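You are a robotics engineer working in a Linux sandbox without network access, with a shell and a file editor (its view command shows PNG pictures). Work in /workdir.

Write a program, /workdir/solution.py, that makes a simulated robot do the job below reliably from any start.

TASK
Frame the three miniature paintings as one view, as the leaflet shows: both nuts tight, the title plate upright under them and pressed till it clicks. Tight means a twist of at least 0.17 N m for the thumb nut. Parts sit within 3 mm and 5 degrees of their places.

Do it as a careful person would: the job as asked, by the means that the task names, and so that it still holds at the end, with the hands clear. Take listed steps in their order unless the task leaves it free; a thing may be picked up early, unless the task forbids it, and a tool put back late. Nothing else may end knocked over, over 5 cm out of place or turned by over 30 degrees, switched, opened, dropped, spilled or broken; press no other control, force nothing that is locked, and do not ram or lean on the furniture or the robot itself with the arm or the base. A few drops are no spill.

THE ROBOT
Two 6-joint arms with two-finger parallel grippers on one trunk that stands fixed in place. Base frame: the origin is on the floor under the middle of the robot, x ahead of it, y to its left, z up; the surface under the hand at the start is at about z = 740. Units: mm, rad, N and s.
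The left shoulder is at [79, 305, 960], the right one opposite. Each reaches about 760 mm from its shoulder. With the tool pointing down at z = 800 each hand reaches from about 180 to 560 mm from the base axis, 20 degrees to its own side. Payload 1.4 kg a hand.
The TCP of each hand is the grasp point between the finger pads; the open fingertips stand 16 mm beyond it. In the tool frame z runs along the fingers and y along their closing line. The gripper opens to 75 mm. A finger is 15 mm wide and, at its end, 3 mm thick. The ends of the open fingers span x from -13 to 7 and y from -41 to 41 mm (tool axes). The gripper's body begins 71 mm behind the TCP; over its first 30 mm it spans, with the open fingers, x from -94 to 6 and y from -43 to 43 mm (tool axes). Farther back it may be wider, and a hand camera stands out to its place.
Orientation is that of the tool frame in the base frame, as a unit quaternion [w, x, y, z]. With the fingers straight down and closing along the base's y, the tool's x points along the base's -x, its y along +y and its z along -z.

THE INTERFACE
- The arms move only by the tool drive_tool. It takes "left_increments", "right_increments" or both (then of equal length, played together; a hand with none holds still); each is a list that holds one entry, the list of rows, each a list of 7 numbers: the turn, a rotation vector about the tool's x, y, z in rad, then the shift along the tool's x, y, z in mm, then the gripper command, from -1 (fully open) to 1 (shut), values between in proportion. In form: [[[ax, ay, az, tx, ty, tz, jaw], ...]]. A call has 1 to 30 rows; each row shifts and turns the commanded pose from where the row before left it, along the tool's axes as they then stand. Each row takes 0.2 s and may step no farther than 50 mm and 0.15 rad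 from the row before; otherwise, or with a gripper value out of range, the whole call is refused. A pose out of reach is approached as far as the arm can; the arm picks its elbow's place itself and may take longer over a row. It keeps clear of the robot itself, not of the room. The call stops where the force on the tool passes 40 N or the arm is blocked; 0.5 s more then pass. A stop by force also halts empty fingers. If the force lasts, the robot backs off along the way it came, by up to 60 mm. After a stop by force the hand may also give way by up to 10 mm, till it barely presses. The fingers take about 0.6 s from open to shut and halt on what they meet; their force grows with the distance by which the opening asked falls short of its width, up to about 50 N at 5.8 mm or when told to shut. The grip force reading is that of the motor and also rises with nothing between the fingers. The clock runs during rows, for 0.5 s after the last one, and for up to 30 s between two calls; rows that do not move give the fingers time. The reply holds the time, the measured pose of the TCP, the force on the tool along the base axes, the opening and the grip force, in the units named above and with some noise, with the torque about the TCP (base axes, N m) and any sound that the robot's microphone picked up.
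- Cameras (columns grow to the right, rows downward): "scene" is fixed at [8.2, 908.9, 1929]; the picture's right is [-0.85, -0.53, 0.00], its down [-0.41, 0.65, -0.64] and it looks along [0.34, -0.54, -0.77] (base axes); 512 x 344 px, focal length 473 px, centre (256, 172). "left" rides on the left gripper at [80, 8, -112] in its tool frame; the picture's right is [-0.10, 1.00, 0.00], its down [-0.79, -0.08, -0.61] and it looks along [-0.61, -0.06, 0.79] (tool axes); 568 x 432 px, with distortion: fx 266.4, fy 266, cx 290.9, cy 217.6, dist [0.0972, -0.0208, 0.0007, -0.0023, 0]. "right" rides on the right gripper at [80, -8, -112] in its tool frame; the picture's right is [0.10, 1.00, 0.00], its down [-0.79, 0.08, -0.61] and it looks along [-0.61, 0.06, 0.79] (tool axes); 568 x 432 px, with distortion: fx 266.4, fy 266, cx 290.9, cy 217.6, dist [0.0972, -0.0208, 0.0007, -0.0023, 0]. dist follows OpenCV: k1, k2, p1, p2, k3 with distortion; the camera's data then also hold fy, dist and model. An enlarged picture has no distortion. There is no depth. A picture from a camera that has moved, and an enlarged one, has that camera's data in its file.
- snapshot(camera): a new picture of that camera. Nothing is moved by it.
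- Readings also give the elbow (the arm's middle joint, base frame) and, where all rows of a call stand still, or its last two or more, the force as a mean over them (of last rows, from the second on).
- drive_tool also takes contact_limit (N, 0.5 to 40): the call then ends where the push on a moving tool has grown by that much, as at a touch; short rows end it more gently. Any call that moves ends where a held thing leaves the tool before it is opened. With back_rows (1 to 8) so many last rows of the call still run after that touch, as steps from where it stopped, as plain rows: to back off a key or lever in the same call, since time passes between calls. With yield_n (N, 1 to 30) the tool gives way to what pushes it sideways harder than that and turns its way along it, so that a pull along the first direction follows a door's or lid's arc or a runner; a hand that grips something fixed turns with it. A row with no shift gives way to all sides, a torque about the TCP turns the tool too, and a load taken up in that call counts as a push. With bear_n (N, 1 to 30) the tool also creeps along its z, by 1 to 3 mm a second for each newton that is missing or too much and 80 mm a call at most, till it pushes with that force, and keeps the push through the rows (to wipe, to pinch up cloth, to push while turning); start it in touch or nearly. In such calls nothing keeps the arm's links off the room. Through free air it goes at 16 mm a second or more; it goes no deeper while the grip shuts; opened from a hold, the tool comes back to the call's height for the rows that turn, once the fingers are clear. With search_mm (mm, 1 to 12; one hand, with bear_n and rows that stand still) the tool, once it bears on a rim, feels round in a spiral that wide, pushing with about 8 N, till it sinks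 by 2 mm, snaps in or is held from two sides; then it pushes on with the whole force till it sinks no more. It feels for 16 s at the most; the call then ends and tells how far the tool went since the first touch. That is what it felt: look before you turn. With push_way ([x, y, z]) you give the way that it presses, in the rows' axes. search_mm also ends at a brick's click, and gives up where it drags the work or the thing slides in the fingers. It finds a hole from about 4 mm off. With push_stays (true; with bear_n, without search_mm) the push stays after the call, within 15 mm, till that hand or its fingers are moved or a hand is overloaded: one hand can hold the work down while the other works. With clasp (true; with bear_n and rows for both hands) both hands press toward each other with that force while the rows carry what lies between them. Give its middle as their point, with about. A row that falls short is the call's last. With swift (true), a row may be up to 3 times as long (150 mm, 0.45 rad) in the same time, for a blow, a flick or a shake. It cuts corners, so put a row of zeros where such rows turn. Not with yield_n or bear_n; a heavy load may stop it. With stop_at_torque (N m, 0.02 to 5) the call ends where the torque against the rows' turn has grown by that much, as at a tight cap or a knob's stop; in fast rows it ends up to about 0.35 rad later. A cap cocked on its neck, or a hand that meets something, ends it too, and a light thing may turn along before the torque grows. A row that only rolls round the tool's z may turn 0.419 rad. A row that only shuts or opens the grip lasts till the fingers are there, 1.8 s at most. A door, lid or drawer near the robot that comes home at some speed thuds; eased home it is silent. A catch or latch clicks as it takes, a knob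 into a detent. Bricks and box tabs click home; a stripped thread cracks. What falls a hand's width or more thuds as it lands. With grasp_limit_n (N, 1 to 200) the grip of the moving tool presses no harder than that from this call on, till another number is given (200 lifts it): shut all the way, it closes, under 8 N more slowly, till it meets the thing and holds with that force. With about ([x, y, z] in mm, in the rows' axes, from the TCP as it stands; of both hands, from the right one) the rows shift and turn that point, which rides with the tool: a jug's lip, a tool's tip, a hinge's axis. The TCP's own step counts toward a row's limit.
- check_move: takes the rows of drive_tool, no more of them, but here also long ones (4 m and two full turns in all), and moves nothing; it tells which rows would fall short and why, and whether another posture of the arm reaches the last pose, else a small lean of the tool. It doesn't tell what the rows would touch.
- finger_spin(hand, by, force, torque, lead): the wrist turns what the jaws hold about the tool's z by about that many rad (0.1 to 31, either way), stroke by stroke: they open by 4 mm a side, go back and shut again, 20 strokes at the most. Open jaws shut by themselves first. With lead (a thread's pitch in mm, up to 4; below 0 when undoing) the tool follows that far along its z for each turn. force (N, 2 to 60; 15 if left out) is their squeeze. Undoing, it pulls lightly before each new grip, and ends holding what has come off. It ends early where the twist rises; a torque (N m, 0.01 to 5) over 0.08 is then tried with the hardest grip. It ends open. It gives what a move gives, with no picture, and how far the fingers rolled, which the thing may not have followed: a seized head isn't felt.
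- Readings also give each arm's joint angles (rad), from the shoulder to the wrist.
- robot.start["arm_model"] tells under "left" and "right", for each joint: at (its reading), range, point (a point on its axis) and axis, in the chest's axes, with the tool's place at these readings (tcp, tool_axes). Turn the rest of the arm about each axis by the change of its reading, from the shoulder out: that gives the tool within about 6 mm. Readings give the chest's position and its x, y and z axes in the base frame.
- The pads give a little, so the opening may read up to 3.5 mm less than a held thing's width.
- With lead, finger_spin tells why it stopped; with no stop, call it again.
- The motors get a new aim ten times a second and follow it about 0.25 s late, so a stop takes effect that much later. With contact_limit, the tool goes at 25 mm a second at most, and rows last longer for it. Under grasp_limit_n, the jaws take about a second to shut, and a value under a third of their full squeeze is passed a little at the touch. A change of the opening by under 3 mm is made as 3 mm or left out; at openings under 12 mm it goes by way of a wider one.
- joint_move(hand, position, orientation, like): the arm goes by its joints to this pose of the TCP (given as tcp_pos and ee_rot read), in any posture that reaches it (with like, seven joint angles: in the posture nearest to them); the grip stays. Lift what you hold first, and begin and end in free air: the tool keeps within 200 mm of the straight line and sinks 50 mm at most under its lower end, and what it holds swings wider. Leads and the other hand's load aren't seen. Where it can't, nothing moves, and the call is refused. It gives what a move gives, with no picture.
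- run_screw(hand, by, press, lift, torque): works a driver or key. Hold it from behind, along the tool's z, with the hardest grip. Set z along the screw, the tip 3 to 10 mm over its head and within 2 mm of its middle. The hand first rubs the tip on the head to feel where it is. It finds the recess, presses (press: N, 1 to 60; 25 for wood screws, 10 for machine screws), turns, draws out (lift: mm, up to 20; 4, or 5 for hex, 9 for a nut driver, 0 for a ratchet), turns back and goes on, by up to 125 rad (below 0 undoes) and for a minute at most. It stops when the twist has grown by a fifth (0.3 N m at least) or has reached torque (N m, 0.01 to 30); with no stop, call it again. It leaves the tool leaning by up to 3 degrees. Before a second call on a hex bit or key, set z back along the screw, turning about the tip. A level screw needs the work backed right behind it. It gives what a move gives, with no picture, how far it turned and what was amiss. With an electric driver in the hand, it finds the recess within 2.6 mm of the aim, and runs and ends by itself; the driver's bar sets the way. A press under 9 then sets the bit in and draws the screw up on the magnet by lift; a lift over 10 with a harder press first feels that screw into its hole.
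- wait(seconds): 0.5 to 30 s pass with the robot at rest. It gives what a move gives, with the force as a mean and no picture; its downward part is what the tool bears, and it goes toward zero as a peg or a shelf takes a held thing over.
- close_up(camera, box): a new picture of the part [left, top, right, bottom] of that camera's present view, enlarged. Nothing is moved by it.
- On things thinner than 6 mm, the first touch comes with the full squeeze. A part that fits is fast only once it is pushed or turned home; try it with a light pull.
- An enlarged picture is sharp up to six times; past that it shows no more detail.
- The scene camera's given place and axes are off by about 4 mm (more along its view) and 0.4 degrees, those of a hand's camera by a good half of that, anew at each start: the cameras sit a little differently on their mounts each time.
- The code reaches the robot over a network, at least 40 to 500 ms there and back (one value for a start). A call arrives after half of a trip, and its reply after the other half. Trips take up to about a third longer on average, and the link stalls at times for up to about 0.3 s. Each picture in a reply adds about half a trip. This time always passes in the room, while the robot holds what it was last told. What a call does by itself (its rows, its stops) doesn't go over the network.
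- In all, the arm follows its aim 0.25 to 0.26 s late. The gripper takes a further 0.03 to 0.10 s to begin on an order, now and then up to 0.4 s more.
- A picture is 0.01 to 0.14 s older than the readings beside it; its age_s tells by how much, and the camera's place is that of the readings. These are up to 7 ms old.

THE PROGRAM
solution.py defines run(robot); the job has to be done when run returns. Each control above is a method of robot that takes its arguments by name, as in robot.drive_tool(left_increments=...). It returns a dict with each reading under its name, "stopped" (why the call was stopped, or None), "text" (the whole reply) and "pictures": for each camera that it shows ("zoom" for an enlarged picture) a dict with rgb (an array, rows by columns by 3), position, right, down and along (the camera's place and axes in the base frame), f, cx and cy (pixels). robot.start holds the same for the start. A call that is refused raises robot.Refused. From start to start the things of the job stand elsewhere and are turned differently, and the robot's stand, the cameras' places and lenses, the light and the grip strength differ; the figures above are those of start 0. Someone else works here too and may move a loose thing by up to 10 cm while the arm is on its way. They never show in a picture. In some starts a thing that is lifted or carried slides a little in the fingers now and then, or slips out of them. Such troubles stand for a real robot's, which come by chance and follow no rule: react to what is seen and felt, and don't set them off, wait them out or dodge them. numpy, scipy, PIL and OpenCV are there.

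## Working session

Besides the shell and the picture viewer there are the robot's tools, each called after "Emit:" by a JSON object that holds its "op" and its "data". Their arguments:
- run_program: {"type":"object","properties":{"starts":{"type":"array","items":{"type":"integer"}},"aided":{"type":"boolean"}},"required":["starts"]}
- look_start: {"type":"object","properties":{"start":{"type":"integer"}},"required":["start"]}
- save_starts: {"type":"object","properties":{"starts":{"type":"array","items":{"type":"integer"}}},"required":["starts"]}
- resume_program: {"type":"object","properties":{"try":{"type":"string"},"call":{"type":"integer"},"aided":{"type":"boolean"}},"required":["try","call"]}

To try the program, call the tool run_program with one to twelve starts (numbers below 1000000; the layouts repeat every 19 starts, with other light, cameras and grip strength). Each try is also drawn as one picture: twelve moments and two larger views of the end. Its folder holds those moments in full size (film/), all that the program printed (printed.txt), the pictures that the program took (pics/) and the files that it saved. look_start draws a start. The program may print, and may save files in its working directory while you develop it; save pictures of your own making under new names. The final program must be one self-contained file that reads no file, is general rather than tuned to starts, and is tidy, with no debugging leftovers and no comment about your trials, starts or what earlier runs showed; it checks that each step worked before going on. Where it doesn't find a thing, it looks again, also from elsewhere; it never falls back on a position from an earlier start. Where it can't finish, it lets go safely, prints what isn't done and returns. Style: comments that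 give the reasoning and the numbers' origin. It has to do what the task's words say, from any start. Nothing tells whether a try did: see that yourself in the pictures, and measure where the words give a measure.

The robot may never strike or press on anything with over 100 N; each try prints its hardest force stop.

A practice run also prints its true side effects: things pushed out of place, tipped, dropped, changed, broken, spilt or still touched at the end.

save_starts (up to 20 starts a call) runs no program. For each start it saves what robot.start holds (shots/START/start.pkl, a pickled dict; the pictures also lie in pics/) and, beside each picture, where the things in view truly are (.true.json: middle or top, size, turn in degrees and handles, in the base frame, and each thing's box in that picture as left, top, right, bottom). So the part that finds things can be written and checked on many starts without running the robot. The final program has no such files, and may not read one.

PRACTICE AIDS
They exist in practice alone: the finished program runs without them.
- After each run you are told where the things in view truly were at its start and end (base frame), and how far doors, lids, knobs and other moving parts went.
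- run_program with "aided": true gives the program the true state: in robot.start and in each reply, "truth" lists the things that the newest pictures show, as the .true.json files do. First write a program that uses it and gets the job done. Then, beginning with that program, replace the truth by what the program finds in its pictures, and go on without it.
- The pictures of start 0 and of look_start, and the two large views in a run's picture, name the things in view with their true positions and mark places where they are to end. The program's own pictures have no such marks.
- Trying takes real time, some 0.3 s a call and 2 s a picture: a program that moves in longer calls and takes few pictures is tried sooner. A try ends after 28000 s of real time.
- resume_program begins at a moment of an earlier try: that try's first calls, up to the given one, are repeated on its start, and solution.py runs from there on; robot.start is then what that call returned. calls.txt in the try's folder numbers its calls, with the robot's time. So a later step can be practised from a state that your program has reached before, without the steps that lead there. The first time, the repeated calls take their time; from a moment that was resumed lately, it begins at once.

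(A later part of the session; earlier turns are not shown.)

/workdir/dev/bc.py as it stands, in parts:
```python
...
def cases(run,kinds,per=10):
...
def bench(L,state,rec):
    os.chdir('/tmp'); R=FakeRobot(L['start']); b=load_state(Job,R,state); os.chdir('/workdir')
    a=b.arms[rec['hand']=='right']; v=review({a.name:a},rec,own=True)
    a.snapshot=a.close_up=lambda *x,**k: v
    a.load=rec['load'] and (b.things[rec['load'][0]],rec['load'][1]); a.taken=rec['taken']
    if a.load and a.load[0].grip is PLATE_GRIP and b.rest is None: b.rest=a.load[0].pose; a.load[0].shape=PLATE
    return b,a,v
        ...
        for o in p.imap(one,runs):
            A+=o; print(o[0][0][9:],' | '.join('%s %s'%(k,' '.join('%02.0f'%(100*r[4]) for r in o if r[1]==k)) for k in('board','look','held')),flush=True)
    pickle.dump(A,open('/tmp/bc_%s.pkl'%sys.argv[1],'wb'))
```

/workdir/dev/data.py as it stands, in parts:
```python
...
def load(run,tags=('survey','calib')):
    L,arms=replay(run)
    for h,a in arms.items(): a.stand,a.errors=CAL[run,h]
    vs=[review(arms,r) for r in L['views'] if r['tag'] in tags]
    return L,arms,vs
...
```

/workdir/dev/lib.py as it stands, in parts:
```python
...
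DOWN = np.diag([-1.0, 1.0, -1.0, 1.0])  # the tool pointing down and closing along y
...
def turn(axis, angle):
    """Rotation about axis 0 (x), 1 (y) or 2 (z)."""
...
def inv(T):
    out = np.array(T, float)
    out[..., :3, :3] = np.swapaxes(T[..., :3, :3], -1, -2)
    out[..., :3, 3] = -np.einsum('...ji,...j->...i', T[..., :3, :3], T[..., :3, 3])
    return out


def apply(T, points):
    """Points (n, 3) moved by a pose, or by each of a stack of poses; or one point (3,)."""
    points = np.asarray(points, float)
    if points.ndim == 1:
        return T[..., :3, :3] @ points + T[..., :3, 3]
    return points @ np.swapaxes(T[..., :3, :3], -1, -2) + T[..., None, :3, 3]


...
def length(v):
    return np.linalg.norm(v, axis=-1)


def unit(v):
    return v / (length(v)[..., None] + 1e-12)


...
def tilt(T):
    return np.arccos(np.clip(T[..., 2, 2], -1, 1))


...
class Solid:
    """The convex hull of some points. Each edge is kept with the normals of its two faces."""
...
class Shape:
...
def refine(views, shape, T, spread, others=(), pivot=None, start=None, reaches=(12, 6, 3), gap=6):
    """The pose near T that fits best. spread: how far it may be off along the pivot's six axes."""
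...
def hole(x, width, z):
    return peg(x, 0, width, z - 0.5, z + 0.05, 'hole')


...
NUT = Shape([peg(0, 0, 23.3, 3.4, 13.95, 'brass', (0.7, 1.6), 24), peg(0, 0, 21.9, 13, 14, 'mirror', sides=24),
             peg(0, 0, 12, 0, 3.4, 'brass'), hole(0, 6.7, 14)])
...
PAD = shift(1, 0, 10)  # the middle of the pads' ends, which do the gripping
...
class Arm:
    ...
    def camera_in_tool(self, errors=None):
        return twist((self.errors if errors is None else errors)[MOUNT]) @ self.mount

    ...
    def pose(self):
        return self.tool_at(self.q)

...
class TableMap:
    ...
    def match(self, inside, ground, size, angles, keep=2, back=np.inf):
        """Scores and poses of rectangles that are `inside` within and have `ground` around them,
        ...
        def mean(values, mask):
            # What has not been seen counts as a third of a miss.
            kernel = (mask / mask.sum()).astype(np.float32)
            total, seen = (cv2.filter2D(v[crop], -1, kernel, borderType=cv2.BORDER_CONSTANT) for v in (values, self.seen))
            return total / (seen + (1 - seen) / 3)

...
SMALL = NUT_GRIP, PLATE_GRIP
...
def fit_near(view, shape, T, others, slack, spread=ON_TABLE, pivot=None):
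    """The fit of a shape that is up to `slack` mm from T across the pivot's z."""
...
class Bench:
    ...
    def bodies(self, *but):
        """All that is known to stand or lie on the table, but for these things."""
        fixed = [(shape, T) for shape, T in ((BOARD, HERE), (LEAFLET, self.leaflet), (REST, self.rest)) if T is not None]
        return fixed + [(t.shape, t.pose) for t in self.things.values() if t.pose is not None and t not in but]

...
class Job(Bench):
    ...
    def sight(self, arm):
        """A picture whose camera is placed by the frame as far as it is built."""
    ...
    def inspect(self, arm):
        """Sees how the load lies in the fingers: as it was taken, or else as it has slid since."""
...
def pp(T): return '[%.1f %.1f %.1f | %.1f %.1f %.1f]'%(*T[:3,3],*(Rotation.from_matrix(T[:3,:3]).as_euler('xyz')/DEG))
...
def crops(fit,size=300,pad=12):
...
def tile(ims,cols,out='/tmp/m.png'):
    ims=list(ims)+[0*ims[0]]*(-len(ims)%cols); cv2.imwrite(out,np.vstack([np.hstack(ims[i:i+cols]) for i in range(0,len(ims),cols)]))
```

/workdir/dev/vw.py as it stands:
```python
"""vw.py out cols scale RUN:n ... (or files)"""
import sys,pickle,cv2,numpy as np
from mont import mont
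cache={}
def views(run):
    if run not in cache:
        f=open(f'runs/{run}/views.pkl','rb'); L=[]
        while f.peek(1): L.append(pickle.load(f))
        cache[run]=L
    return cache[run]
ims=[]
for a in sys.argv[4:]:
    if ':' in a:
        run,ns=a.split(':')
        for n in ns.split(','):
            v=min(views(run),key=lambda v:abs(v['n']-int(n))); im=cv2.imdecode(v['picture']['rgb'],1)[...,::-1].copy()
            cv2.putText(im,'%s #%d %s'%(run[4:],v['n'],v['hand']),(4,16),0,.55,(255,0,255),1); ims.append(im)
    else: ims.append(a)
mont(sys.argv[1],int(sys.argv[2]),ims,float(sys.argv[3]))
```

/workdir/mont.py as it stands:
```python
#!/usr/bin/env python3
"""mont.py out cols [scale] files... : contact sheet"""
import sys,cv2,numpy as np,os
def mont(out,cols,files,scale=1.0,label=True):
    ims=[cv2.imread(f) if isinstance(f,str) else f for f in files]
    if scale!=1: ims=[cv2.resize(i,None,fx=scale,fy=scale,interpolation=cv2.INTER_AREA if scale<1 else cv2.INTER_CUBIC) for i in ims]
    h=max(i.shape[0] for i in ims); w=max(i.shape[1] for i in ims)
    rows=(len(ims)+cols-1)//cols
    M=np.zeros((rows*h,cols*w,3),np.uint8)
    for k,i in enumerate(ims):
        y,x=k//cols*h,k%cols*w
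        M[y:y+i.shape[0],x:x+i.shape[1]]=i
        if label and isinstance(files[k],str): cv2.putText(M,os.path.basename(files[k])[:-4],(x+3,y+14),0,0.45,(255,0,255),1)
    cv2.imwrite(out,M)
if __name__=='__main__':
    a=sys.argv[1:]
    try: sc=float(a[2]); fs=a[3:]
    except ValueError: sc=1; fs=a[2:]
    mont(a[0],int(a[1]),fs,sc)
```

```bash
cd /workdir; sed -i "s/A+=o; print(o\[0\]\[0\]\[9:\]/A+=o; o and print(o[0][0][9:]/" dev/bc.py; export OMP_NUM_THREADS=1 OPENBLAS_NUM_THREADS=1; time PER=40 ./py dev/bc.py lib_old slh '031_*' >/dev/null; PER=40 ./py dev/bc.py lib slh '031_*' > /dev/null; cat > dev/bd.py <<'E'
import pickle,numpy as np
np.set_printoptions(precision=1,suppress=True,linewidth=170)
A,B=(pickle.load(open('/tmp/bc_%s.pkl'%k,'rb')) for k in('lib_old','lib'))
A={r[:4]:r for r in A}; B={r[:4]:r for r in B}
def cls(n): return n.split()[-1] if 'rail' not in n else 'long' if n[0] in 'pm' else 'short'
for kind in 'board','look','held':
    for c in sorted({cls(k[3]) for k in A if k[1]==kind}):
        K=[k for k in A if k in B and k[1]==kind and cls(k[3])==c and max(A[k][4],B[k][4])>.25]
        s=''
        for X in A,B:
            d=np.array([X[k][6] for k in K]); sc=np.array([X[k][4] for k in K])
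            s+=' | sc %.2f p10 %.2f  z %.1f sd %s'%(sc.mean(),np.percentile(sc,10),d[:,2].mean(),np.r_[d[:,:3].std(0),d[:,3:].std(0)*57])
        print('%-5s %-8s %3d'%(kind,c,len(K)),s)
print([(k[0][9:],k[2],k[3],round(float(A[k][4]),2),round(float(B[k][4]),2),(B[k][6]-A[k][6])[:3].round(1).tolist()) for k in A if k in B and max(A[k][4],B[k][4])>.25 and np.abs(B[k][6]-A[k][6])[:3].max()>1.5])
E
./py dev/bd.py
```

```text
board board    353  | sc 0.52 p10 0.43  z 0.2 sd [0.9 0.8 0.7 0.2 0.3 0.2] | sc 0.54 p10 0.45  z 0.2 sd [0.9 0.8 0.7 0.3 0.3 0.2]
look  long      14  | sc 0.66 p10 0.52  z -0.6 sd [3.4 2.1 1.3 1.1 0.4 0.4] | sc 0.66 p10 0.52  z -0.6 sd [4.1 2.1 1.3 1.  0.3 0.4]
look  nut       13  | sc 0.57 p10 0.47  z -0.0 sd [4.7 2.2 0.5 0.6 0.5 2.4] | sc 0.57 p10 0.48  z 0.0 sd [4.7 2.2 0.5 0.6 0.5 2.2]
look  painting  39  | sc 0.63 p10 0.42  z -0.3 sd [2.6 2.  0.8 0.7 1.6 2. ] | sc 0.66 p10 0.45  z -0.3 sd [2.5 1.9 0.8 0.6 1.7 2. ]
look  plate     13  | sc 0.57 p10 0.31  z 0.3 sd [2.8 2.2 0.5 1.1 0.8 1.1] | sc 0.57 p10 0.32  z 0.4 sd [3.5 2.3 0.5 1.1 0.4 1.1]
look  short     12  | sc 0.68 p10 0.56  z 0.0 sd [1.  2.2 0.3 0.7 0.5 0.4] | sc 0.68 p10 0.56  z 0.0 sd [1.  2.2 0.3 0.7 0.5 0.4]
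held  long      58  | sc 0.56 p10 0.45  z -0.7 sd [2.7 1.2 3.  0.8 1.  0.5] | sc 0.56 p10 0.45  z -0.7 sd [2.7 1.  3.1 0.8 1.1 0.5]
held  nut       96  | sc 0.68 p10 0.50  z -1.4 sd [1.5 1.6 1.1 0.6 0.6 0.1] | sc 0.68 p10 0.50  z -1.4 sd [1.5 1.6 1.1 0.7 0.6 0.1]
held  painting 119  | sc 0.65 p10 0.53  z -2.1 sd [2.1 0.7 1.5 0.7 1.6 0.4] | sc 0.68 p10 0.58  z -2.3 sd [2.2 0.7 1.3 0.6 1.6 0.4]
held  plate     24  | sc 0.69 p10 0.63  z -0.1 sd [1.3 0.5 0.2 0.2 1.6 0.3] | sc 0.68 p10 0.62  z -0.1 sd [1.3 0.5 0.2 0.1 1.5 0.3]
held  short     38  | sc 0.57 p10 0.46  z -1.6 sd [2.5 0.7 3.1 0.5 1.  0.4] | sc 0.57 p10 0.46  z -1.6 sd [2.5 0.7 3.1 0.5 1.  0.4]
[('39', 102, 'yellow painting', 0.49, 0.5, [-2.0, 0.6, -3.3]), ('39', 138, 'yellow painting', 0.54, 0.48, [-1.1, 0.3, -1.8]), ('39', 271, 'plain rail', 0.37, 0.37, [-0.1, -0.2, -1.9]), ('41', 466, 'right nut', 0.61, 0.62, [1.8, -1.5, 1.3]), ('43', 176, 'board', 0.4, 0.46, [-0.5, -0.4, 1.7]), ('43', 52, 'yellow painting', 0.63, 0.83, [-0.8, 0.5, -1.7]), ('46', 185, 'plain rail', 0.4, 0.41, [4.2, 0.1, -0.2]), ('48', 76, 'yellow painting', 0.52, 0.71, [-2.0, -0.5, -0.7]), ('48', 172, 'yellow painting', 0.54, 0.71, [-1.8, -0.4, -0.6]), ('48', 233, 'yellow painting', 0.55, 0.74, [-1.8, -0.4, -0.6]), ('49', 204, 'plain rail', 0.54, 0.51, [0.1, 2.7, 0.0]), ('49', 261, 'plain rail', 0.58, 0.57, [0.0, 0.5, 2.8]), ('49', 364, 'right rail', 0.51, 0.51, [1.3, -0.1, -2.0]), ('50', 227, 'board', 0.27, 0.29, [-0.3, -4.4, 2.0]), ('50', 247, 'board', 0.32, 0.46, [4.6, 3.4, -2.1]), ('50', 671, 'plate', 0.32, 0.27, [-15.3, -0.2, 1.1]), ('50', 693, 'plate', 0.27, 0.32, [6.5, 0.0, -0.2])]
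real	1m10.811s
user	2m5.043s
sys	0m2.721s
```

```bash
cd /workdir; for r in runs/031_start*; do echo "== ${r:14}"; awk '/=====/{name=$4" "$5} /held /{held=$7" "$8" "$9} /felt /{f=$4" "$5} /heights/{print name, "felt",f, "h",$4, "held",held}' $r/log.txt | sed 's/ painting//; s/ rail/R/' | tr '\n' ';' | cut -c1-900; echo; done; grep -h -A22 "===== left nut" runs/031_start43/log.txt | cut -c1-170; grep -h "felt\|=====\|to goal" runs/031_start43/log.txt | sed -n '/left nut/,/plate/p' | cut -c1-150
```

```text
== 38

== 39
yellow felt 1.8 0 h 11.0 held [2.9 -0.8 5.6;yellow felt -1.6 1 h 8.0 held [3.1 -0.8 5.1;blue felt -1.6 0 h -1.1 held [-3.3 0.8 -6.6;green felt -2.9 0 h 0.7 held [0.3 -1.3 -2.3;plainR felt -2.4 0 h -3.3 held [2.3 -0.0 -2.6;markedR felt 1.1 0 h 0.8 held [3.3 -1.5 -1.6;leftR felt -1.0 1 h -0.7 held [7.6 -0.7 -12.2;rightR felt 0.2 0 h -0.7 held [-1.8 0.7 -0.4;left nut felt 3.5 0 h 5.7 held [1.5 1.8 -3.0;left nut felt -3.1 1 h -2.0 held [1.9 2.3 -3.4;right nut felt 3.5 0 h 4.8 held [1.7 -0.7 -1.2;right nut felt 3.6 1 h 4.8 held [1.7 -0.6 -1.3;right nut felt 3.6 2 h 5.1 held [1.8 -0.6 -1.4;right nut felt 4.0 3 h 5.5 held [1.6 -0.6 -1.1;right nut felt -3.0 4 h -1.8 held [1.6 -0.5 -1.0;plate  felt 0.3 0 h 1.9 held [-1.3 -0.1 -2.2;

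== 40
yellow felt -2.1 0 h -0.5 held [2.7 0.3 -1.7;

== 41
yellow felt -1.8 0 h -1.3 held [-2.1 0.7 -3.5;blue felt -1.3 0 h -0.0 held [0.8 -0.5 -1.4;green felt -2.8 0 h -1.9 held [-2.4 0.5 -1.5;plainR felt -3.4 0 h -3.6 held [-0.2 0.4 -6.9;markedR felt -1.8 0 h -1.2 held [3.5 -1.1 -4.3;leftR felt -3.0 0 h -0.3 held [-0.1 0.1 3.2;rightR felt -2.0 0 h -1.2 held [3.0 -0.5 -3.0;left nut felt -0.5 3 h 1.2 held [-0.1 0.8 -0.8;right nut felt -3.1 0 h -2.7 held [-3.4 3.9 -3.7;plate  felt 0.0 0 h 1.4 held [0.8 -0.0 -1.9;

== 43
yellow felt -1.1 0 h -0.4 held [-0.0 1.2 -1.8;blue felt -0.2 0 h -0.6 held [1.9 -0.4 -1.5;green felt -2.0 0 h -1.3 held [2.6 -1.2 -1.6;plainR felt -3.5 0 h -1.6 held [1.9 -1.0 -2.9;markedR felt -0.8 0 h -1.0 held [5.0 -0.3 -2.3;leftR felt -2.9 0 h -0.5 held [1.1 -1.1 -1.5;rightR felt -0.6 0 h -0.5 held [0.5 -1.0 -0.1;left nut felt -0.7 5 h 1.1 held [0.8 -3.1 -0.7;right nut felt 4.3 0 h 4.4 held [1.8 -0.8 -1.7;right nut felt 4.5 1 h 4.6 held [1.8 -0.8 -1.9;right nut felt 4.7 2 h 4.6 held [1.7 -0.7 -1.9;right nut felt 4.4 3 h 4.7 held [1.5 -0.7 -2.0;right nut felt -2.2 4 h -1.8 held [1.5 -0.6 -1.7;plate  felt 1.9 0 h 1.7 held [-3.4 -0.2 -2.3;

== 45

== 46
yellow felt -0.0 0 h -0.6 held [0.4 0.5 -1.3;blue felt -1.0 0 h -0.6 held [-3.6 0.1 -1.0;green felt -2.6 0 h -0.9 held [1.8 -0.2 -3.5;plainR felt 14.0 0 h 23.4 held [-5.5 -0.3 6.0;plainR felt -1.9 1 h -1.5 held [6.5 -0.8 3.5;

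== 47
yellow felt -2.4 0 h 0.8 held [2.8 1.6 -0.0;blue felt -2.1 0 h -0.5 held [0.9 0.9 -1.3;green felt 0.6 0 h -1.4 held [-3.3 0.6 -1.4;plainR felt -1.5 0 h -2.6 held [2.4 0.7 0.2;markedR felt -1.2 0 h -0.9 held [-2.8 -0.4 2.6;leftR felt -0.6 0 h -0.9 held [0.7 0.3 -0.6;rightR felt -1.5 0 h -0.3 held [-2.5 -0.7 -1.5;left nut felt -1.0 0 h -0.1 held [0.1 0.9 -1.3;right nut felt 2.9 4 h 4.3 held [2.7 -3.0 0.8;right nut felt 2.9 7 h 5.1 held [3.0 -3.6 1.1;right nut felt 3.1 9 h 4.2 held [2.6 -3.0 0.9;right nut felt -3.1 0 h -2.6 held [1.9 0.9 -1.8;plate  felt 1.1 0 h 1.6 held [-0.7 -0.0 -0.7;

== 48
yellow felt -3.5 0 h -2.0 held [2.9 -1.1 -4.7;yellow felt 1.1 0 h -0.3 held [-1.5 -1.3 -2.5;yellow felt -2.6 0 h -1.3 held [-1.6 -0.6 -2.1;yellow felt -1.8 0 h -1.0 held [1.4 -0.5 -2.0;yellow felt -1.4 0 h -0.8 held [-1.7 -1.0 -1.9;yellow felt -2.6 0 h -1.5 held [0.3 -0.4 -1.8;yellow felt -1.9 0 h -1.6 held [-0.7 -0.9 -2.6;

== 49
yellow felt -2.7 0 h -1.5 held [4.9 0.8 -2.0;blue felt 1.2 0 h 2.4 held [-4.1 0.1 -3.5;green felt -2.7 0 h -0.6 held [-2.6 -0.2 -3.7;plainR felt -4.5 0 h -2.7 held [0.8 0.4 -4.0;markedR felt -0.9 0 h 1.3 held [-2.6 0.1 -2.4;leftR felt -2.9 0 h -0.2 held [2.7 0.8 -1.1;rightR felt -0.8 0 h 1.5 held [-2.5 -0.3 0.7;left nut felt 3.5 0 h 3.8 held [0.2 1.9 -1.8;left nut felt -3.6 1 h -3.6 held [0.2 2.2 -1.5;right nut felt -1.7 0 h -1.8 held [0.5 -0.1 -2.6;plate  felt -0.2 0 h 1.4 held [-1.2 0.0 -2.4;

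== 50
yellow felt -1.7 0 h -0.1 held [-2.4 0.9 -3.7;blue felt -1.4 0 h -0.4 held [0.8 0.8 -2.8;green felt -1.2 0 h -0.4 held [2.7 0.1 -1.4;plainR felt -3.4 0 h -1.2 held [6.7 2.3 -1.7;markedR felt -0.8 0 h -0.0 held [2.2 0.4 1.3;leftR felt -2.4 0 h -0.1 held [0.7 -1.4 -4.0;rightR felt -2.1 0 h -0.6 held [0.3 -0.0 -0.9;left nut felt -1.3 0 h 0.5 held [-0.3 -2.0 -0.9;right nut felt 3.0 0 h 4.8 held [-1.7 0.6 -2.1;right nut felt -3.1 1 h -1.5 held [-1.6 0.6 -2.0;

== 56
yellow felt -2.1 0 h -0.9 held [0.7 0.2 -2.0;blue felt -1.5 0 h -0.6 held [1.0 -0.7 -3.0;green felt -1.7 0 h -1.5 held [-1.2 1.0 -2.2;plainR felt -1.4 0 h -0.6 held [-0.0 0.4 0.8;markedR felt -1.1 0 h -0.6 held [2.0 -1.6 -2.3;leftR felt -2.2 0 h -1.2 held [1.1 -0.3 -1.2;rightR felt -1.0 0 h 0.7 held [0.1 -1.2 4.0;left nut felt -1.4 5 h 0.6 held [-0.0 0.0 -2.5;right nut felt 4.3 0 h 5.5 held [-0.3 -1.0 -1.9;right nut felt -2.4 1 h -1.7 held [-0.5 -0.8 -1.8;plate  felt -0.2 0 h 1.0 held [-1.1 -0.1 0.8;

 730 #268 ===== left nut
 730 #268 PLAN left nut None
 730 #268 DRAG left nut left 2.8 [ 25.7  -33.22   0.  ]
 730 #268 route 0 0 5.4
 735 #269 route 0 0 2.0
 739 #271 look left nut 0.66 134 [2.2 1.5 0.0 | -0.1 -0.1 1.6]
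 741 #272 arrive [-1.44 -0.92  0.63] 1.7
 746 #274 route 0 0 14.4
 751 #276 find left nut 0.54 [-419.5 212.2 -0.2 | -0.0 -0.0 -0.7]
 751 #276 labels [nan nan]
 751 #276 PLAN left nut None
 751 #276 DRAG left nut left 2.5 [ 17.63 -24.27   0.  ]
 751 #276 route 0 0 2.0
 755 #278 look left nut 0.46 103 [2.7 -2.0 7.5 | -0.3 -0.2 9.1]
 759 #279 arrive [0.82 0.46 4.38] 0.9
 761 #280 arrive [-0.49 -1.14 -3.15] 1.2
 766 #282 route 0 0 17.5
 770 #284 find left nut 0.43 [-396.7 182.8 -0.1 | -0.0 -0.0 0.2]
 770 #284 labels [nan nan]
 770 #284 PLAN left nut ('left', True, '3.4', '[-0.0 -6.4 19.9 | 180.0 45.0 -90.0]', '[-140.0 0.0 40.8 | 0.0 0.0 42.0]')
 770 #284 route 0 0 20.1
 774 #286 look left nut 0.52 96 [-2.1 -3.8 -0.1 | 0.0 -0.2 3.1]
 775 #287 arrive [0.79 0.18 3.84] 0.8
 730 #268 ===== left nut
 803 #299 to goal [0.3 -3.6 22.0 | 2.2 -0.7 0.1]
 817 #304 to goal [-2.2 1.4 10.0 | 0.2 0.2 0.2]
 830 #309 to goal [0.5 1.4 13.4 | 0.0 -0.4 0.0]
 838 #313 to goal [-0.8 0.5 10.1 | 0.0 -0.3 0.2]
 855 #316 felt 7.4 0 TRUE [-2.   2.  13.2] yaw 148.0 tilt 1
 891 #323 felt 6.3 1 TRUE [-2.   4.  13.2] yaw 148.0 tilt 1
 929 #330 felt 6.9 2 TRUE [-1.   3.  13.2] yaw 147.0 tilt 1
 933 #333 to goal [-1.3 -0.4 10.8 | 0.2 0.1 -0.4]
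 940 #337 to goal [-0.8 0.1 11.0 | 0.2 0.0 -0.0]
 980 #344 felt 6.1 3 TRUE [-3.   4.  13.2] yaw 148.0 tilt 1
1031 #352 felt 6.3 4 TRUE [-4.   1.  13.2] yaw 148.0 tilt 1
1069 #359 felt -0.7 5 TRUE [0.  0.  6.2] yaw 147.0 tilt 0
1073 #361 to goal [-0.5 -4.9 1.2 | -0.4 -0.2 -0.3]
1472 #449 ===== right nut
1573 #479 to goal [-1.7 0.9 19.8 | 0.1 -0.6 -0.1]
1588 #484 to goal [-3.6 2.4 9.5 | 0.1 0.2 -0.4]
1605 #489 to goal [-3.1 0.3 9.6 | -0.1 0.4 0.2]
1621 #494 to goal [-2.3 -0.1 9.8 | -0.1 0.2 -0.2]
1689 #501 felt 4.3 0 TRUE [ 2.   2.  13.2] yaw 105.0 tilt 2
1693 #503 to goal [-1.7 0.6 4.4 | -0.2 -0.1 -0.1]
1701 #506 to goal [-0.7 3.5 6.0 | 0.7 -0.4 0.1]
1717 #511 to goal [-2.5 0.0 8.6 | -0.5 0.6 -0.1]
1725 #514 to goal [-2.6 0.7 10.0 | -0.2 0.2 -0.1]
1739 #519 to goal [-3.1 0.8 10.5 | 0.0 0.1 -0.1]
1804 #526 felt 4.5 1 TRUE [ 3.   3.  13.2] yaw 104.0 tilt 3
1807 #528 to goal [-3.2 -0.8 4.6 | -0.4 1.0 -1.0]
1814 #531 to goal [-0.5 2.6 5.9 | 0.6 -0.3 -0.4]
1822 #534 to goal [-1.9 0.2 9.4 | 0.1 0.2 0.1]
1837 #539 to goal [-2.7 2.4 8.0 | 0.4 -0.1 -0.3]
1844 #542 to goal [-2.9 1.8 7.3 | -0.1 0.7 -0.2]
1915 #550 felt 4.7 2 TRUE [ 2.   2.  13.2] yaw 104.0 tilt 2
1919 #552 to goal [-2.3 -1.0 4.6 | 0.0 0.0 -0.2]
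1927 #555 to goal [-1.8 1.2 9.0 | 0.1 0.1 -0.3]
1934 #558 to goal [-2.0 1.1 9.0 | -0.1 0.1 -0.2]
1944 #562 to goal [-1.9 0.6 9.8 | -0.1 0.2 0.2]
1960 #567 to goal [-2.6 0.3 9.5 | -0.2 0.2 -0.0]
2035 #576 felt 4.4 3 TRUE [ 7.   3.  13.2] yaw 103.0 tilt 3
2039 #578 to goal [-6.5 1.2 4.7 | 0.0 0.8 -1.3]
2047 #581 to goal [-5.8 3.5 5.8 | 0.6 0.4 -0.6]
2058 #585 to goal [-2.6 2.4 9.3 | 0.2 -0.1 -0.1]
2065 #588 to goal [-2.1 1.1 10.1 | -0.1 0.0 0.4]
2080 #593 to goal [-1.1 0.9 8.1 | -0.1 0.2 0.0]
2120 #599 felt -2.2 4 TRUE [0.  0.  6.2] yaw 104.0 tilt 0
2125 #601 to goal [1.0 0.4 -1.7 | 0.1 -1.8 -1.0]
2454 #651 ===== plate
```

```bash
cd /workdir; ls runs/031_start43/fits | sed -n '/^29/,/^36/p' | tr '\n' ' '; ls runs/031_start47/fits | grep right_nut | tr '\n' ' '; F=runs/031_start43/fits; G=runs/031_start47/fits; ./py dev/vw.py /tmp/m.png 3 1 $F/29[0-5]_held_left_nut.jpg $F/312_held_left_nut.jpg $F/360_held_left_nut.jpg $F/361_board.jpg $(ls $G/*held_right_nut.jpg | sed -n '1p;6p') && echo ok
```

```text
296_held_left_nut.jpg 298_held_left_nut.jpg 299_board.jpg 303_held_left_nut.jpg 304_board.jpg 308_held_left_nut.jpg 309_board.jpg 312_held_left_nut.jpg 313_board.jpg 332_held_left_nut.jpg 333_board.jpg 336_held_left_nut.jpg 337_board.jpg 360_held_left_nut.jpg 457_right_nut.jpg 464_held_right_nut.jpg 466_held_right_nut.jpg 471_held_right_nut.jpg 474_held_right_nut.jpg 477_held_right_nut.jpg 504_held_right_nut.jpg 508_held_right_nut.jpg 513_held_right_nut.jpg 516_held_right_nut.jpg 532_held_right_nut.jpg 535_held_right_nut.jpg 539_held_right_nut.jpg 542_held_right_nut.jpg 546_held_right_nut.jpg 553_held_right_nut.jpg 558_held_right_nut.jpg 562_held_right_nut.jpg 565_held_right_nut.jpg 580_held_right_nut.jpg 583_held_right_nut.jpg 588_held_right_nut.jpg 591_held_right_nut.jpg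 594_held_right_nut.jpg 604_held_right_nut.jpg 608_held_right_nut.jpg 611_held_right_nut.jpg 616_held_right_nut.jpg 628_held_right_nut.jpg 631_held_right_nut.jpg 636_held_right_nut.jpg 640_held_right_nut.jpg 645_held_right_nut.jpg 672_right_nut.jpg 678_held_right_nut.jpg 681_held_right_nut.jpg 686_held_right_nut.jpg 689_held_right_nut.jpg 692_held_right_nut.jpg 699_held_right_nut.jpg 748_seated_right_nut.jpg [ WARN:0@0.007] global loadsave.cpp:275 findDecoder imread_('runs/031_start43/fits/29[0-5]_held_left_nut.jpg'): can't open/read file: check file path/integrity
Traceback (most recent call last):
  File "/workdir/dev/vw.py", line 19, in <module>
    mont(sys.argv[1],int(sys.argv[2]),ims,float(sys.argv[3]))
    ~~~~^^^^^^^^^^^^^^^^^^^^^^^^^^^^^^^^^^^^^^^^^^^^^^^^^^^^^
  File "/workdir/mont.py", line 7, in mont
    h=max(i.shape[0] for i in ims); w=max(i.shape[1] for i in ims)
  File "/workdir/mont.py", line 7, in <genexpr>
    h=max(i.shape[0] for i in ims); w=max(i.shape[1] for i in ims)
          ^^^^^^^
AttributeError: 'NoneType' object has no attribute 'shape'
```

```bash
cd /workdir; F=runs/031_start43/fits; G=runs/031_start47/fits; ./py dev/vw.py /tmp/m.png 3 1 $F/296_held_left_nut.jpg $F/312_held_left_nut.jpg $F/360_held_left_nut.jpg $F/313_board.jpg $G/464_held_right_nut.jpg $G/516_held_right_nut.jpg && echo ok
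```

```text
ok
```

View /tmp/m.png

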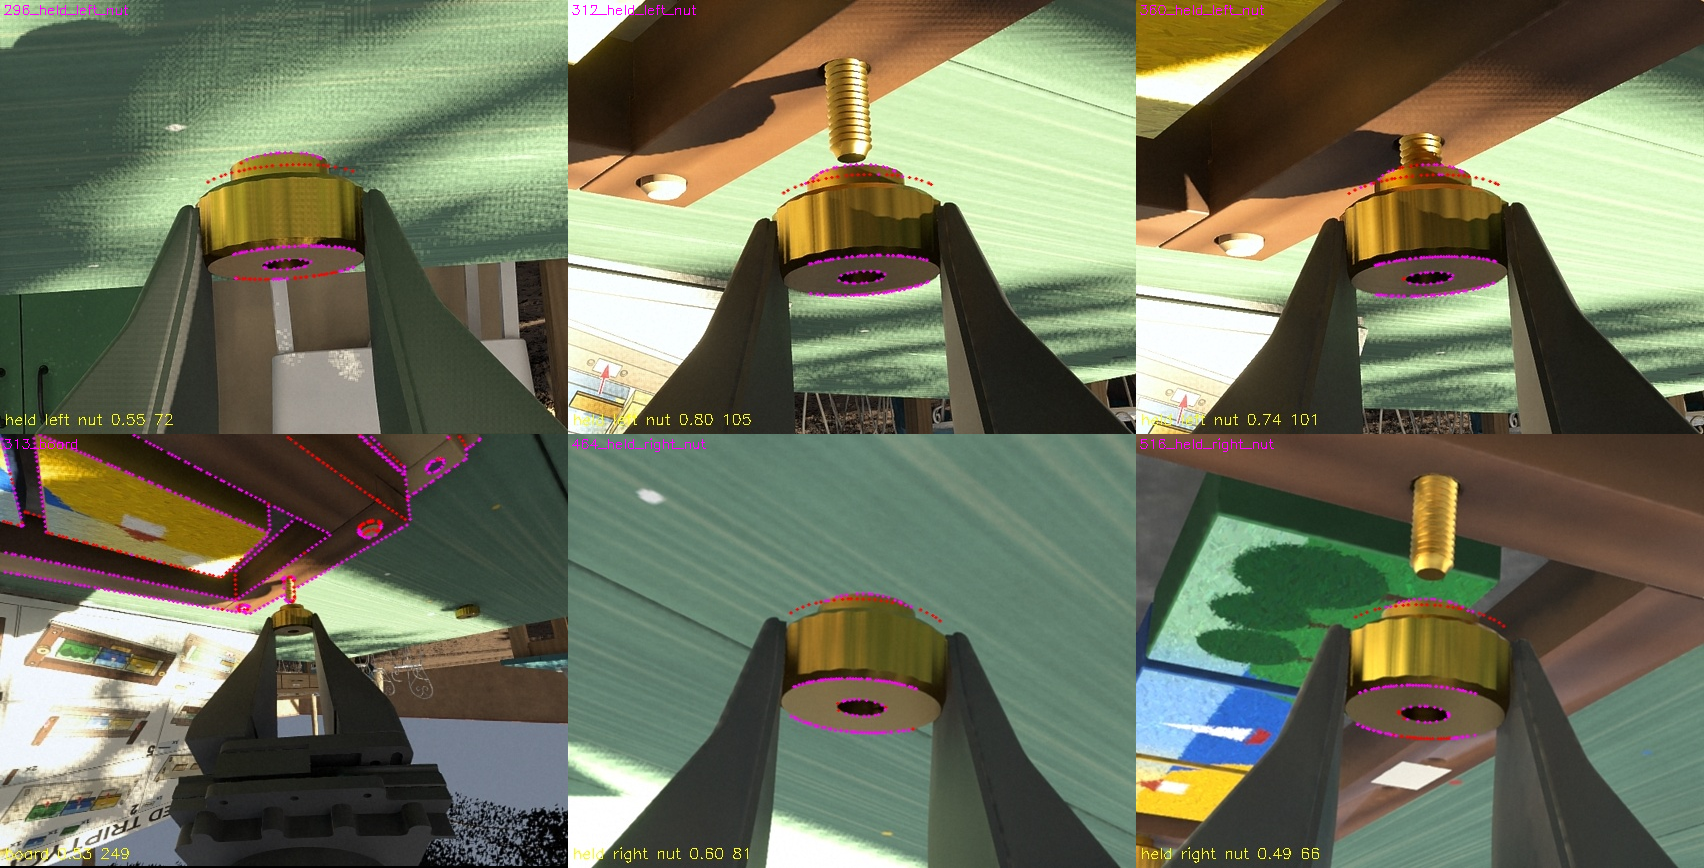

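```bash
cd /workdir; cat > /tmp/n.py <<'E'
import sys; sys.argv=['x','lib']
from bc import *
import lib
V=[]
for run in '031_start39','031_start41','031_start43','031_start47','031_start49','031_start50','031_start56':
    L,C=cases(run,'h',1000); C=[c for c in C if c[3]['load'] and 'nut' in c[3]['load'][0]]
    for c in [C[i] for i in np.linspace(0,len(C)-1,6).astype(int)]:
        b,a,v=bench(L,c[4],c[3]); b.inspect(a); V.append((run,c[1],v,a.pose@inv(a.load[1]),a.pose@inv(a.taken[0]),b.bodies(a.load[0]),a.pose@PAD@turn(0,np.pi/2)))
def lathe(prof,paint,sides=24):
    grow=2/(1+np.cos(np.pi/sides)); return Solid([(grow*w/2*np.cos(a),grow*w/2*np.sin(a),z) for z,w in prof for a in np.arange(sides)*2*np.pi/sides],paint)
def nut(p):
    dw,dt,ct,zl,cl,dl,db,dh=p
    return Shape([lathe([(zl,dl),(zl+cl,dw),(13.95-ct,dw),(13.95,dt)],'brass'),lathe([(13,dt),(14,dt)],'mirror'),lathe([(0,db),(zl,db)],'brass'),hole(0,dh,14)])
def fits(S): return [refine([v],S,T,[3,3,.8,.006,.009,.04],o,pv,reaches=(5,3)) for _,_,v,T,_,o,pv in V]
def score(p): return np.mean([f.score for f in fits(nut(p))])
if __name__=='__main__':
    p=np.array([23.6,21.9,1.2,4,1,22,14,6.7]); best=score(p); print(best)
    with Pool(2) as P:
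        for step in .6,.3,.15:
            for k in range(len(p)):
                while 1:
                    c=[p+np.eye(8)[k]*s*step for s in(-1,1)]; sc=P.map(score,c)
                    if max(sc)<=best+5e-4: break
                    best=max(sc); p=c[int(np.argmax(sc))]
            print(step,p,best,flush=True)
    F=fits(nut(p)); tile([crops(f,300)[0] for f in F[::2]],7)
    for f,v in zip(F,V): print(v[0][9:],v[1],'%.2f'%f.score,pp(inv(v[4])@f.pose),pp(inv(v[4])@v[3]))
E
export OMP_NUM_THREADS=1 OPENBLAS_NUM_THREADS=1; time ./py /tmp/n.py && echo ok
```

```text
0.6768036775846511
0.6 [23.  21.9  1.8  4.   0.4 22.  14.   6.7] 0.7179642364451025
0.3 [23.  21.9  1.8  4.   0.4 21.7 14.   6.7] 0.719174629690728
0.15 [23.   21.75  1.8   4.    0.4  21.7  14.    6.7 ] 0.7207523553252371
39 506 0.62 [0.6 0.2 -1.7 | 0.4 -0.5 0.1] [1.2 1.4 -2.5 | 0.6 -0.5 0.0]
39 530 0.76 [0.6 0.3 -2.1 | -0.5 0.1 0.1] [1.7 2.1 -3.2 | -0.1 0.0 0.0]
39 672 0.77 [0.4 -0.7 0.8 | 0.1 0.8 -0.1] [2.1 -0.6 -1.7 | 0.0 -1.0 -0.1]
39 708 0.81 [0.3 -0.7 0.7 | 0.0 0.7 -0.1] [2.2 -0.5 -1.9 | 0.0 -1.1 -0.1]
39 737 0.80 [0.4 -0.7 0.6 | -0.0 0.7 -0.0] [2.2 -0.5 -1.9 | -0.0 -1.0 -0.1]
39 774 0.72 [-0.1 -0.6 1.4 | -0.0 0.7 0.1] [1.6 -0.5 -1.0 | -0.0 -0.9 0.1]
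41 312 0.63 [-3.7 4.4 -3.0 | 0.2 0.8 -0.2] [-0.3 1.5 -1.4 | -0.4 0.0 -0.1]
41 319 0.57 [-3.4 4.0 -2.8 | 0.2 0.9 -0.2] [-0.2 1.2 -1.3 | -0.5 0.1 -0.2]
41 350 0.56 [-3.4 3.9 -2.7 | 0.0 0.6 -0.2] [-0.2 1.2 -1.3 | -0.6 -0.2 -0.1]
41 365 0.54 [-3.2 3.5 -2.2 | -0.2 1.0 -0.3] [-0.0 0.8 -0.7 | -0.7 0.1 -0.3]
41 461 0.67 [-0.3 1.0 -1.3 | -0.5 0.1 -0.2] [-4.0 4.2 -3.9 | 0.5 0.8 -0.1]
41 479 0.67 [-1.2 1.9 -2.0 | -0.0 0.2 0.0] [-3.0 3.5 -3.4 | 0.3 0.5 -0.0]
43 296 0.65 [0.9 2.1 -2.3 | 0.5 0.2 -0.1] [0.6 -1.4 -1.6 | -0.0 0.3 -0.1]
43 336 0.92 [0.9 2.7 -2.1 | 3.0 0.2 -0.1] [0.7 -1.1 -1.3 | 2.4 0.1 -0.1]
43 493 0.83 [-0.4 -1.0 1.1 | -0.1 1.2 -0.0] [1.7 -0.9 -1.5 | -0.0 -0.7 -0.0]
43 530 0.77 [-0.4 -0.9 0.8 | 0.1 1.0 -0.0] [1.8 -0.7 -1.8 | 0.0 -1.2 -0.0]
43 561 0.82 [-0.6 -0.9 0.6 | -0.1 1.1 -0.0] [1.7 -0.7 -2.1 | -0.1 -0.9 0.0]
43 600 0.69 [-0.6 -0.8 0.7 | -0.2 -0.5 -0.0] [1.4 -0.6 -1.6 | -0.0 -2.6 0.0]
47 344 0.65 [0.8 2.2 -1.5 | -0.3 -1.2 0.5] [0.5 -0.7 -0.1 | -1.2 -0.8 0.4]
47 474 0.58 [-0.9 0.0 -0.9 | 0.0 0.3 -0.1] [2.4 -2.7 0.5 | -0.5 -0.4 -0.0]
47 539 0.58 [-0.6 -0.2 -0.6 | -0.1 0.0 -0.0] [2.6 -3.0 0.8 | -0.7 -0.7 -0.0]
47 588 0.59 [-0.6 -0.3 -0.6 | -0.2 -0.1 -0.0] [2.8 -3.2 0.9 | -0.8 -0.8 -0.0]
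47 631 0.60 [-0.3 -0.4 -0.4 | -0.2 -0.4 0.0] [2.8 -3.2 1.0 | -0.8 -0.9 0.0]
47 699 0.78 [-0.7 0.7 1.2 | -0.3 -0.5 0.0] [1.9 0.9 -1.8 | -0.2 -2.4 -0.0]
49 394 0.71 [-0.5 -0.6 0.6 | -0.1 0.4 -0.2] [-0.1 4.0 -3.1 | 1.9 0.1 -0.0]
49 406 0.81 [-0.3 -1.7 1.1 | -0.7 0.7 -0.3] [0.1 1.4 -1.5 | 0.4 0.4 -0.2]
49 421 0.81 [-0.2 -1.8 1.1 | -0.7 0.5 -0.2] [0.1 0.9 -1.1 | 0.3 0.3 -0.1]
49 528 0.80 [0.1 1.0 -0.3 | 0.4 -0.0 -0.0] [-0.7 -1.7 0.3 | 0.1 0.2 -0.1]
49 549 0.74 [-0.9 -0.3 -0.0 | -0.4 1.7 0.2] [0.2 -0.2 -1.9 | -0.2 0.5 0.1]
49 561 0.71 [-1.0 -0.2 -0.2 | 0.1 2.4 0.3] [0.4 -0.1 -2.6 | -0.0 0.6 0.1]
50 375 0.76 [0.3 -1.7 -1.2 | -0.0 -0.6 0.2] [-1.4 -2.6 -0.3 | -0.3 0.1 0.1]
50 385 0.78 [-0.6 -2.2 -0.8 | -0.0 -0.2 0.1] [2.4 -0.6 -2.4 | 0.3 -0.7 0.1]
50 510 0.68 [0.4 -1.6 -1.4 | -1.5 0.2 0.1] [2.8 -1.0 -4.3 | -0.4 -1.5 0.0]
50 532 0.86 [0.7 0.1 0.8 | -0.7 -1.8 0.2] [-1.4 0.5 -1.8 | -0.2 -0.1 0.1]
50 548 0.86 [0.5 0.1 0.6 | -0.7 -1.6 0.1] [-1.7 0.6 -2.1 | -0.1 0.2 0.0]
50 561 0.79 [0.6 0.2 0.8 | -0.4 -1.4 0.2] [-1.6 0.6 -2.0 | 0.1 0.5 0.1]
56 314 0.72 [0.4 4.8 -3.4 | 1.0 -0.2 0.1] [0.3 1.1 -2.7 | 0.5 -0.1 0.0]
56 328 0.73 [0.2 4.0 -3.2 | 1.1 -0.1 0.1] [0.1 0.2 -2.4 | 0.5 -0.1 0.0]
56 383 0.71 [0.1 3.9 -3.2 | 0.3 0.4 -0.1] [-0.0 0.0 -2.5 | -0.2 0.3 -0.1]
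56 497 0.75 [-1.7 -1.4 0.5 | 0.3 1.6 0.2] [-0.0 -1.2 -1.9 | 0.2 -0.1 0.0]
56 518 0.76 [-1.9 -1.2 0.3 | 0.3 1.5 0.1] [-0.5 -1.0 -1.8 | 0.2 0.1 0.0]
56 539 0.73 [-1.9 -1.0 0.3 | 0.6 0.6 0.1] [-0.5 -0.8 -1.8 | 0.4 -0.7 0.0]
ok
real	0m18.648s
user	0m26.370s
sys	0m0.618s
```

View /tmp/m.png

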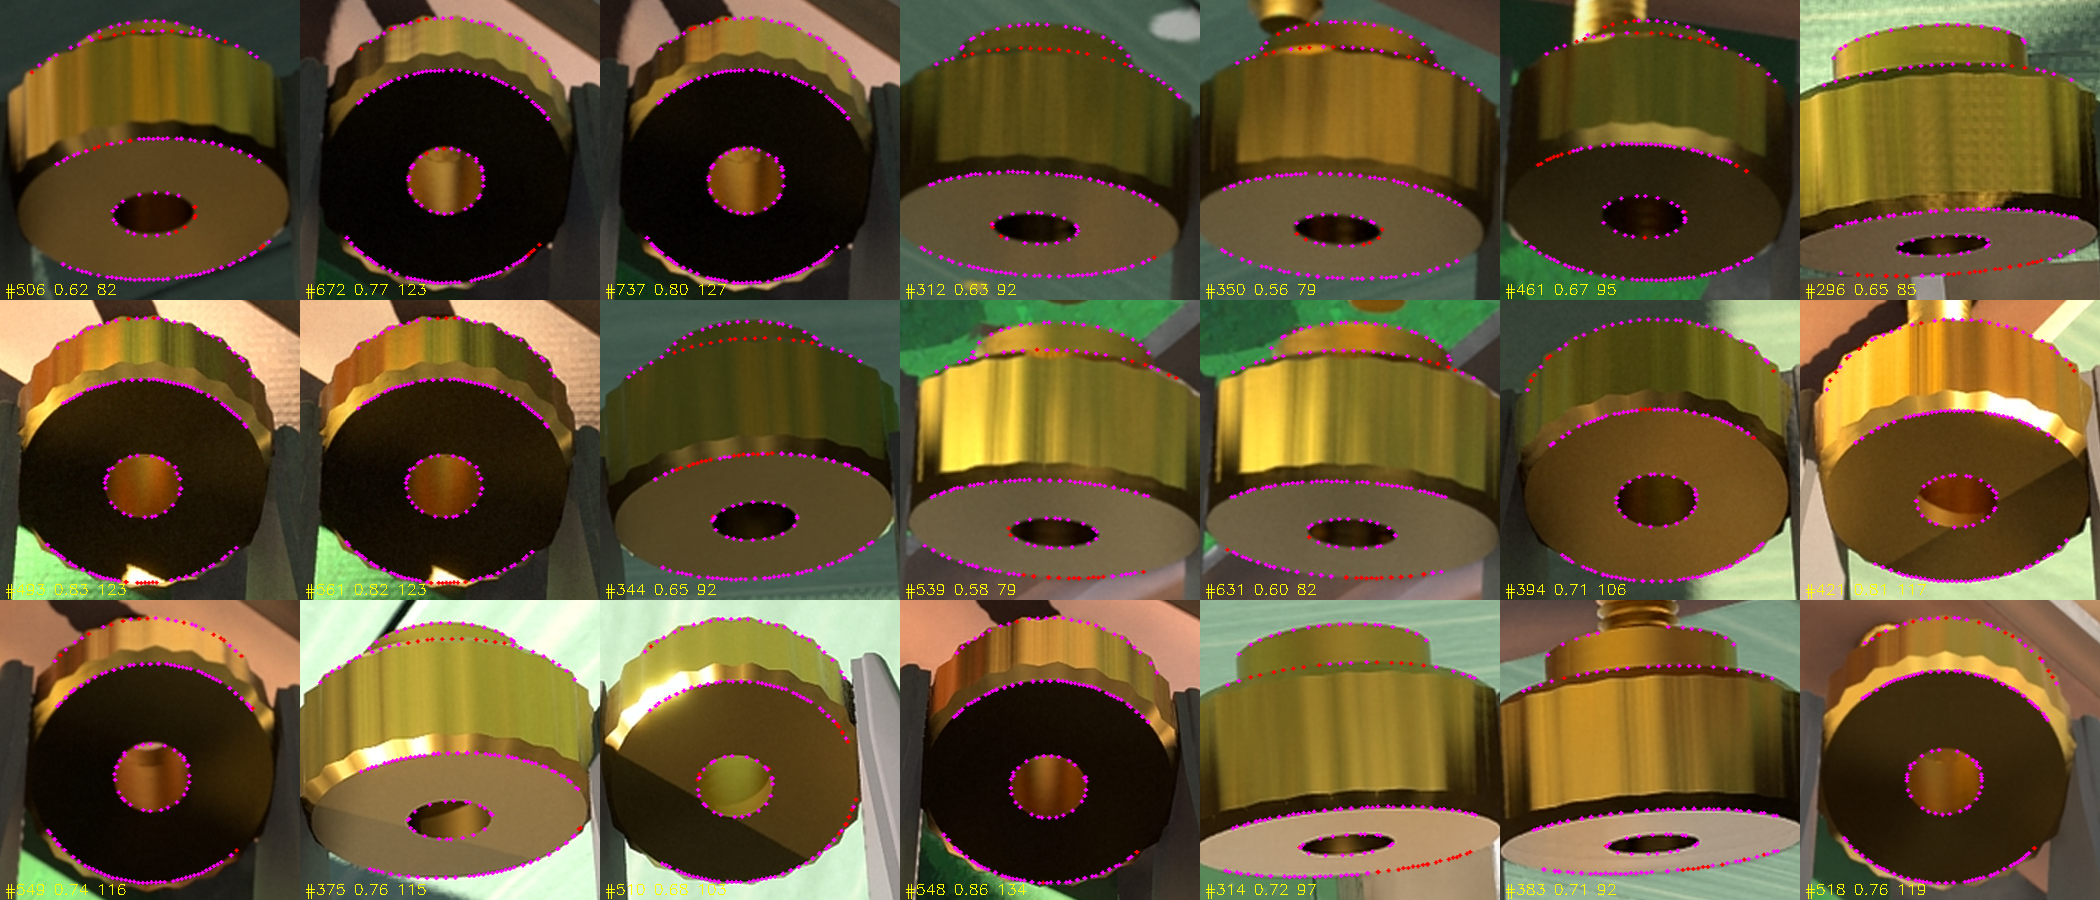

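```bash
cd /workdir; cat > /tmp/n2.py <<'E'
import sys; sys.argv=['x','lib']
from bc import *
import lib
def lathe(prof,paint,sides=24):
    grow=2/(1+np.cos(np.pi/sides)); return Solid([(grow*w/2*np.cos(a),grow*w/2*np.sin(a),z) for z,w in prof for a in np.arange(sides)*2*np.pi/sides],paint)
def nut(p):
    dw,dt,ct,zl,cl,dl,db,dh,h=p
    return Shape([lathe([(zl,dl),(zl+cl,dw),(h-.05-ct,dw),(h-.05,dt)],'brass'),lathe([(13,dt),(h,dt)],'mirror'),lathe([(0,db),(zl,db)],'brass'),hole(0,dh,h)])
H=[]
for run in '031_start39','031_start41','031_start43','031_start47','031_start49','031_start50','031_start56':
    L,C=cases(run,'sh',1000); C={c[1]:c for c in C if c[3]['load'] and 'nut' in c[3]['load'][0]}
    for l in open(f'runs/{run}/log.txt'):
        m=re.match(r'\s*\d+ #(\d+) heights (\S+) .*TRUE \[ *(\S+) +(\S+) +6\.2\]',l)
        if m and int(m[1]) in C:
            n=int(m[1]); c=C[n]; b,a,v=bench(L,c[4],c[3]); a.learn=lambda *x:None
            for t in b.things.values():
                if t.grip not in SMALL: t.placed=True; t.pose=t.goal
            tool=b.sight(a).tool; true=apply(inv(tool),apply(a.load[0].goal,(0,0,.2))); name=a.load[0].name; taken=a.taken[0]
            vs=[]
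            for k in [k for k in sorted(C) if k<n and C[k][0]=='held' and np.allclose(C[k][3]['taken'][0],taken)][-4:]:
                b,a,v=bench(L,C[k][4],C[k][3]); vs.append((v,a.pose,b.bodies(a.load[0]),apply(inv(a.camera_in_tool()),true),a.camera_in_tool()))
            H.append((run,n,taken,vs))
def errs(S,spread=[3,3,.8,.006,.009,.04]):
    out=[]
    for run,n,taken,vs in H:
        row=[]
        for v,tool,o,true,cam in vs:
            f=fit_near(v,S,tool@inv(taken),o,4,spread,tool@PAD@turn(0,np.pi/2)); p=apply(inv(cam)@inv(tool)@f.pose,(0,0,0)); row.append(((p-true)@unit(true),length(np.cross(p-true,unit(true))),f.score))
        out.append(np.median(row,0))
    return np.array(out)
lean=np.array([np.degrees(tilt(h[2]@DOWN))*np.sign(h[2][2,0]) for h in H]); o=np.argsort(lean)
np.set_printoptions(precision=1); print('lean ',lean[o].round())
print('taken',np.array([(apply(inv(h[3][0][4])@inv(h[2]),(0,0,0))-h[3][0][3])@unit(h[3][0][3]) for h in H])[o])
for name,S in [('old',NUT)]+[(str(p),nut(p)) for p in ([23,21.75,1.8,4,.4,21.7,14,6.7,14],[23.4,21.9,1.2,4,.9,21.9,14,6.7,14],[23.4,21.7,1.2,4,.9,21.7,14,6.6,13.9],[23.4,21.6,1.2,3.9,.9,21.6,13.8,6.6,13.8])]:
    e=errs(S); print(name,'\n     ',e[o,0],'mean %.1f sd %.1f lat %.1f sc %.2f'%(e[:,0].mean(),e[:,0].std(),e[:,1].mean(),e[:,2].mean()))
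E
export OMP_NUM_THREADS=1 OPENBLAS_NUM_THREADS=1; time ./py /tmp/n2.py
```

```text
lean  [-45. -45. -35. -30. -30. -25. -25. -15.   0.   0.   0.   5.   5.  10.]
taken [-4.4 -6.  -7.7 -5.2 -4.  -5.8 -5.5 -1.6 -5.2 -4.8 -5.9 -5.4 -5.  -6.1]
old 
      [-5.2 -5.  -6.8 -3.9 -0.8 -1.6 -1.2  0.4 -2.7 -2.1 -3.3 -2.8 -3.4 -4.2] mean -3.0 sd 1.9 lat 3.6 sc 0.69
[23, 21.75, 1.8, 4, 0.4, 21.7, 14, 6.7, 14] 
      [-1.3 -1.3 -2.1 -2.7 -4.9 -4.5 -4.1 -4.  -6.1 -6.  -6.9 -5.8 -6.1 -6.4] mean -4.4 sd 1.9 lat 3.3 sc 0.75
[23.4, 21.9, 1.2, 4, 0.9, 21.9, 14, 6.7, 14] 
      [-1.2 -1.1 -2.  -2.7 -4.9 -4.4 -4.  -4.9 -5.8 -6.3 -6.7 -5.4 -5.8 -5.5] mean -4.4 sd 1.8 lat 3.3 sc 0.72
[23.4, 21.7, 1.2, 4, 0.9, 21.7, 14, 6.6, 13.9] 
      [-2.1 -2.2 -2.8 -3.8 -5.6 -5.2 -4.6 -6.  -6.5 -6.8 -7.4 -6.  -6.4 -6.7] mean -5.2 sd 1.7 lat 3.3 sc 0.71
[23.4, 21.6, 1.2, 3.9, 0.9, 21.6, 13.8, 6.6, 13.8] 
      [-3.2 -3.1 -4.1 -5.  -6.9 -6.3 -5.9 -5.9 -6.8 -7.  -7.7 -6.2 -6.7 -9.8] mean -6.1 sd 1.7 lat 3.4 sc 0.71
real	0m25.032s
user	0m24.700s
sys	0m0.811s
```

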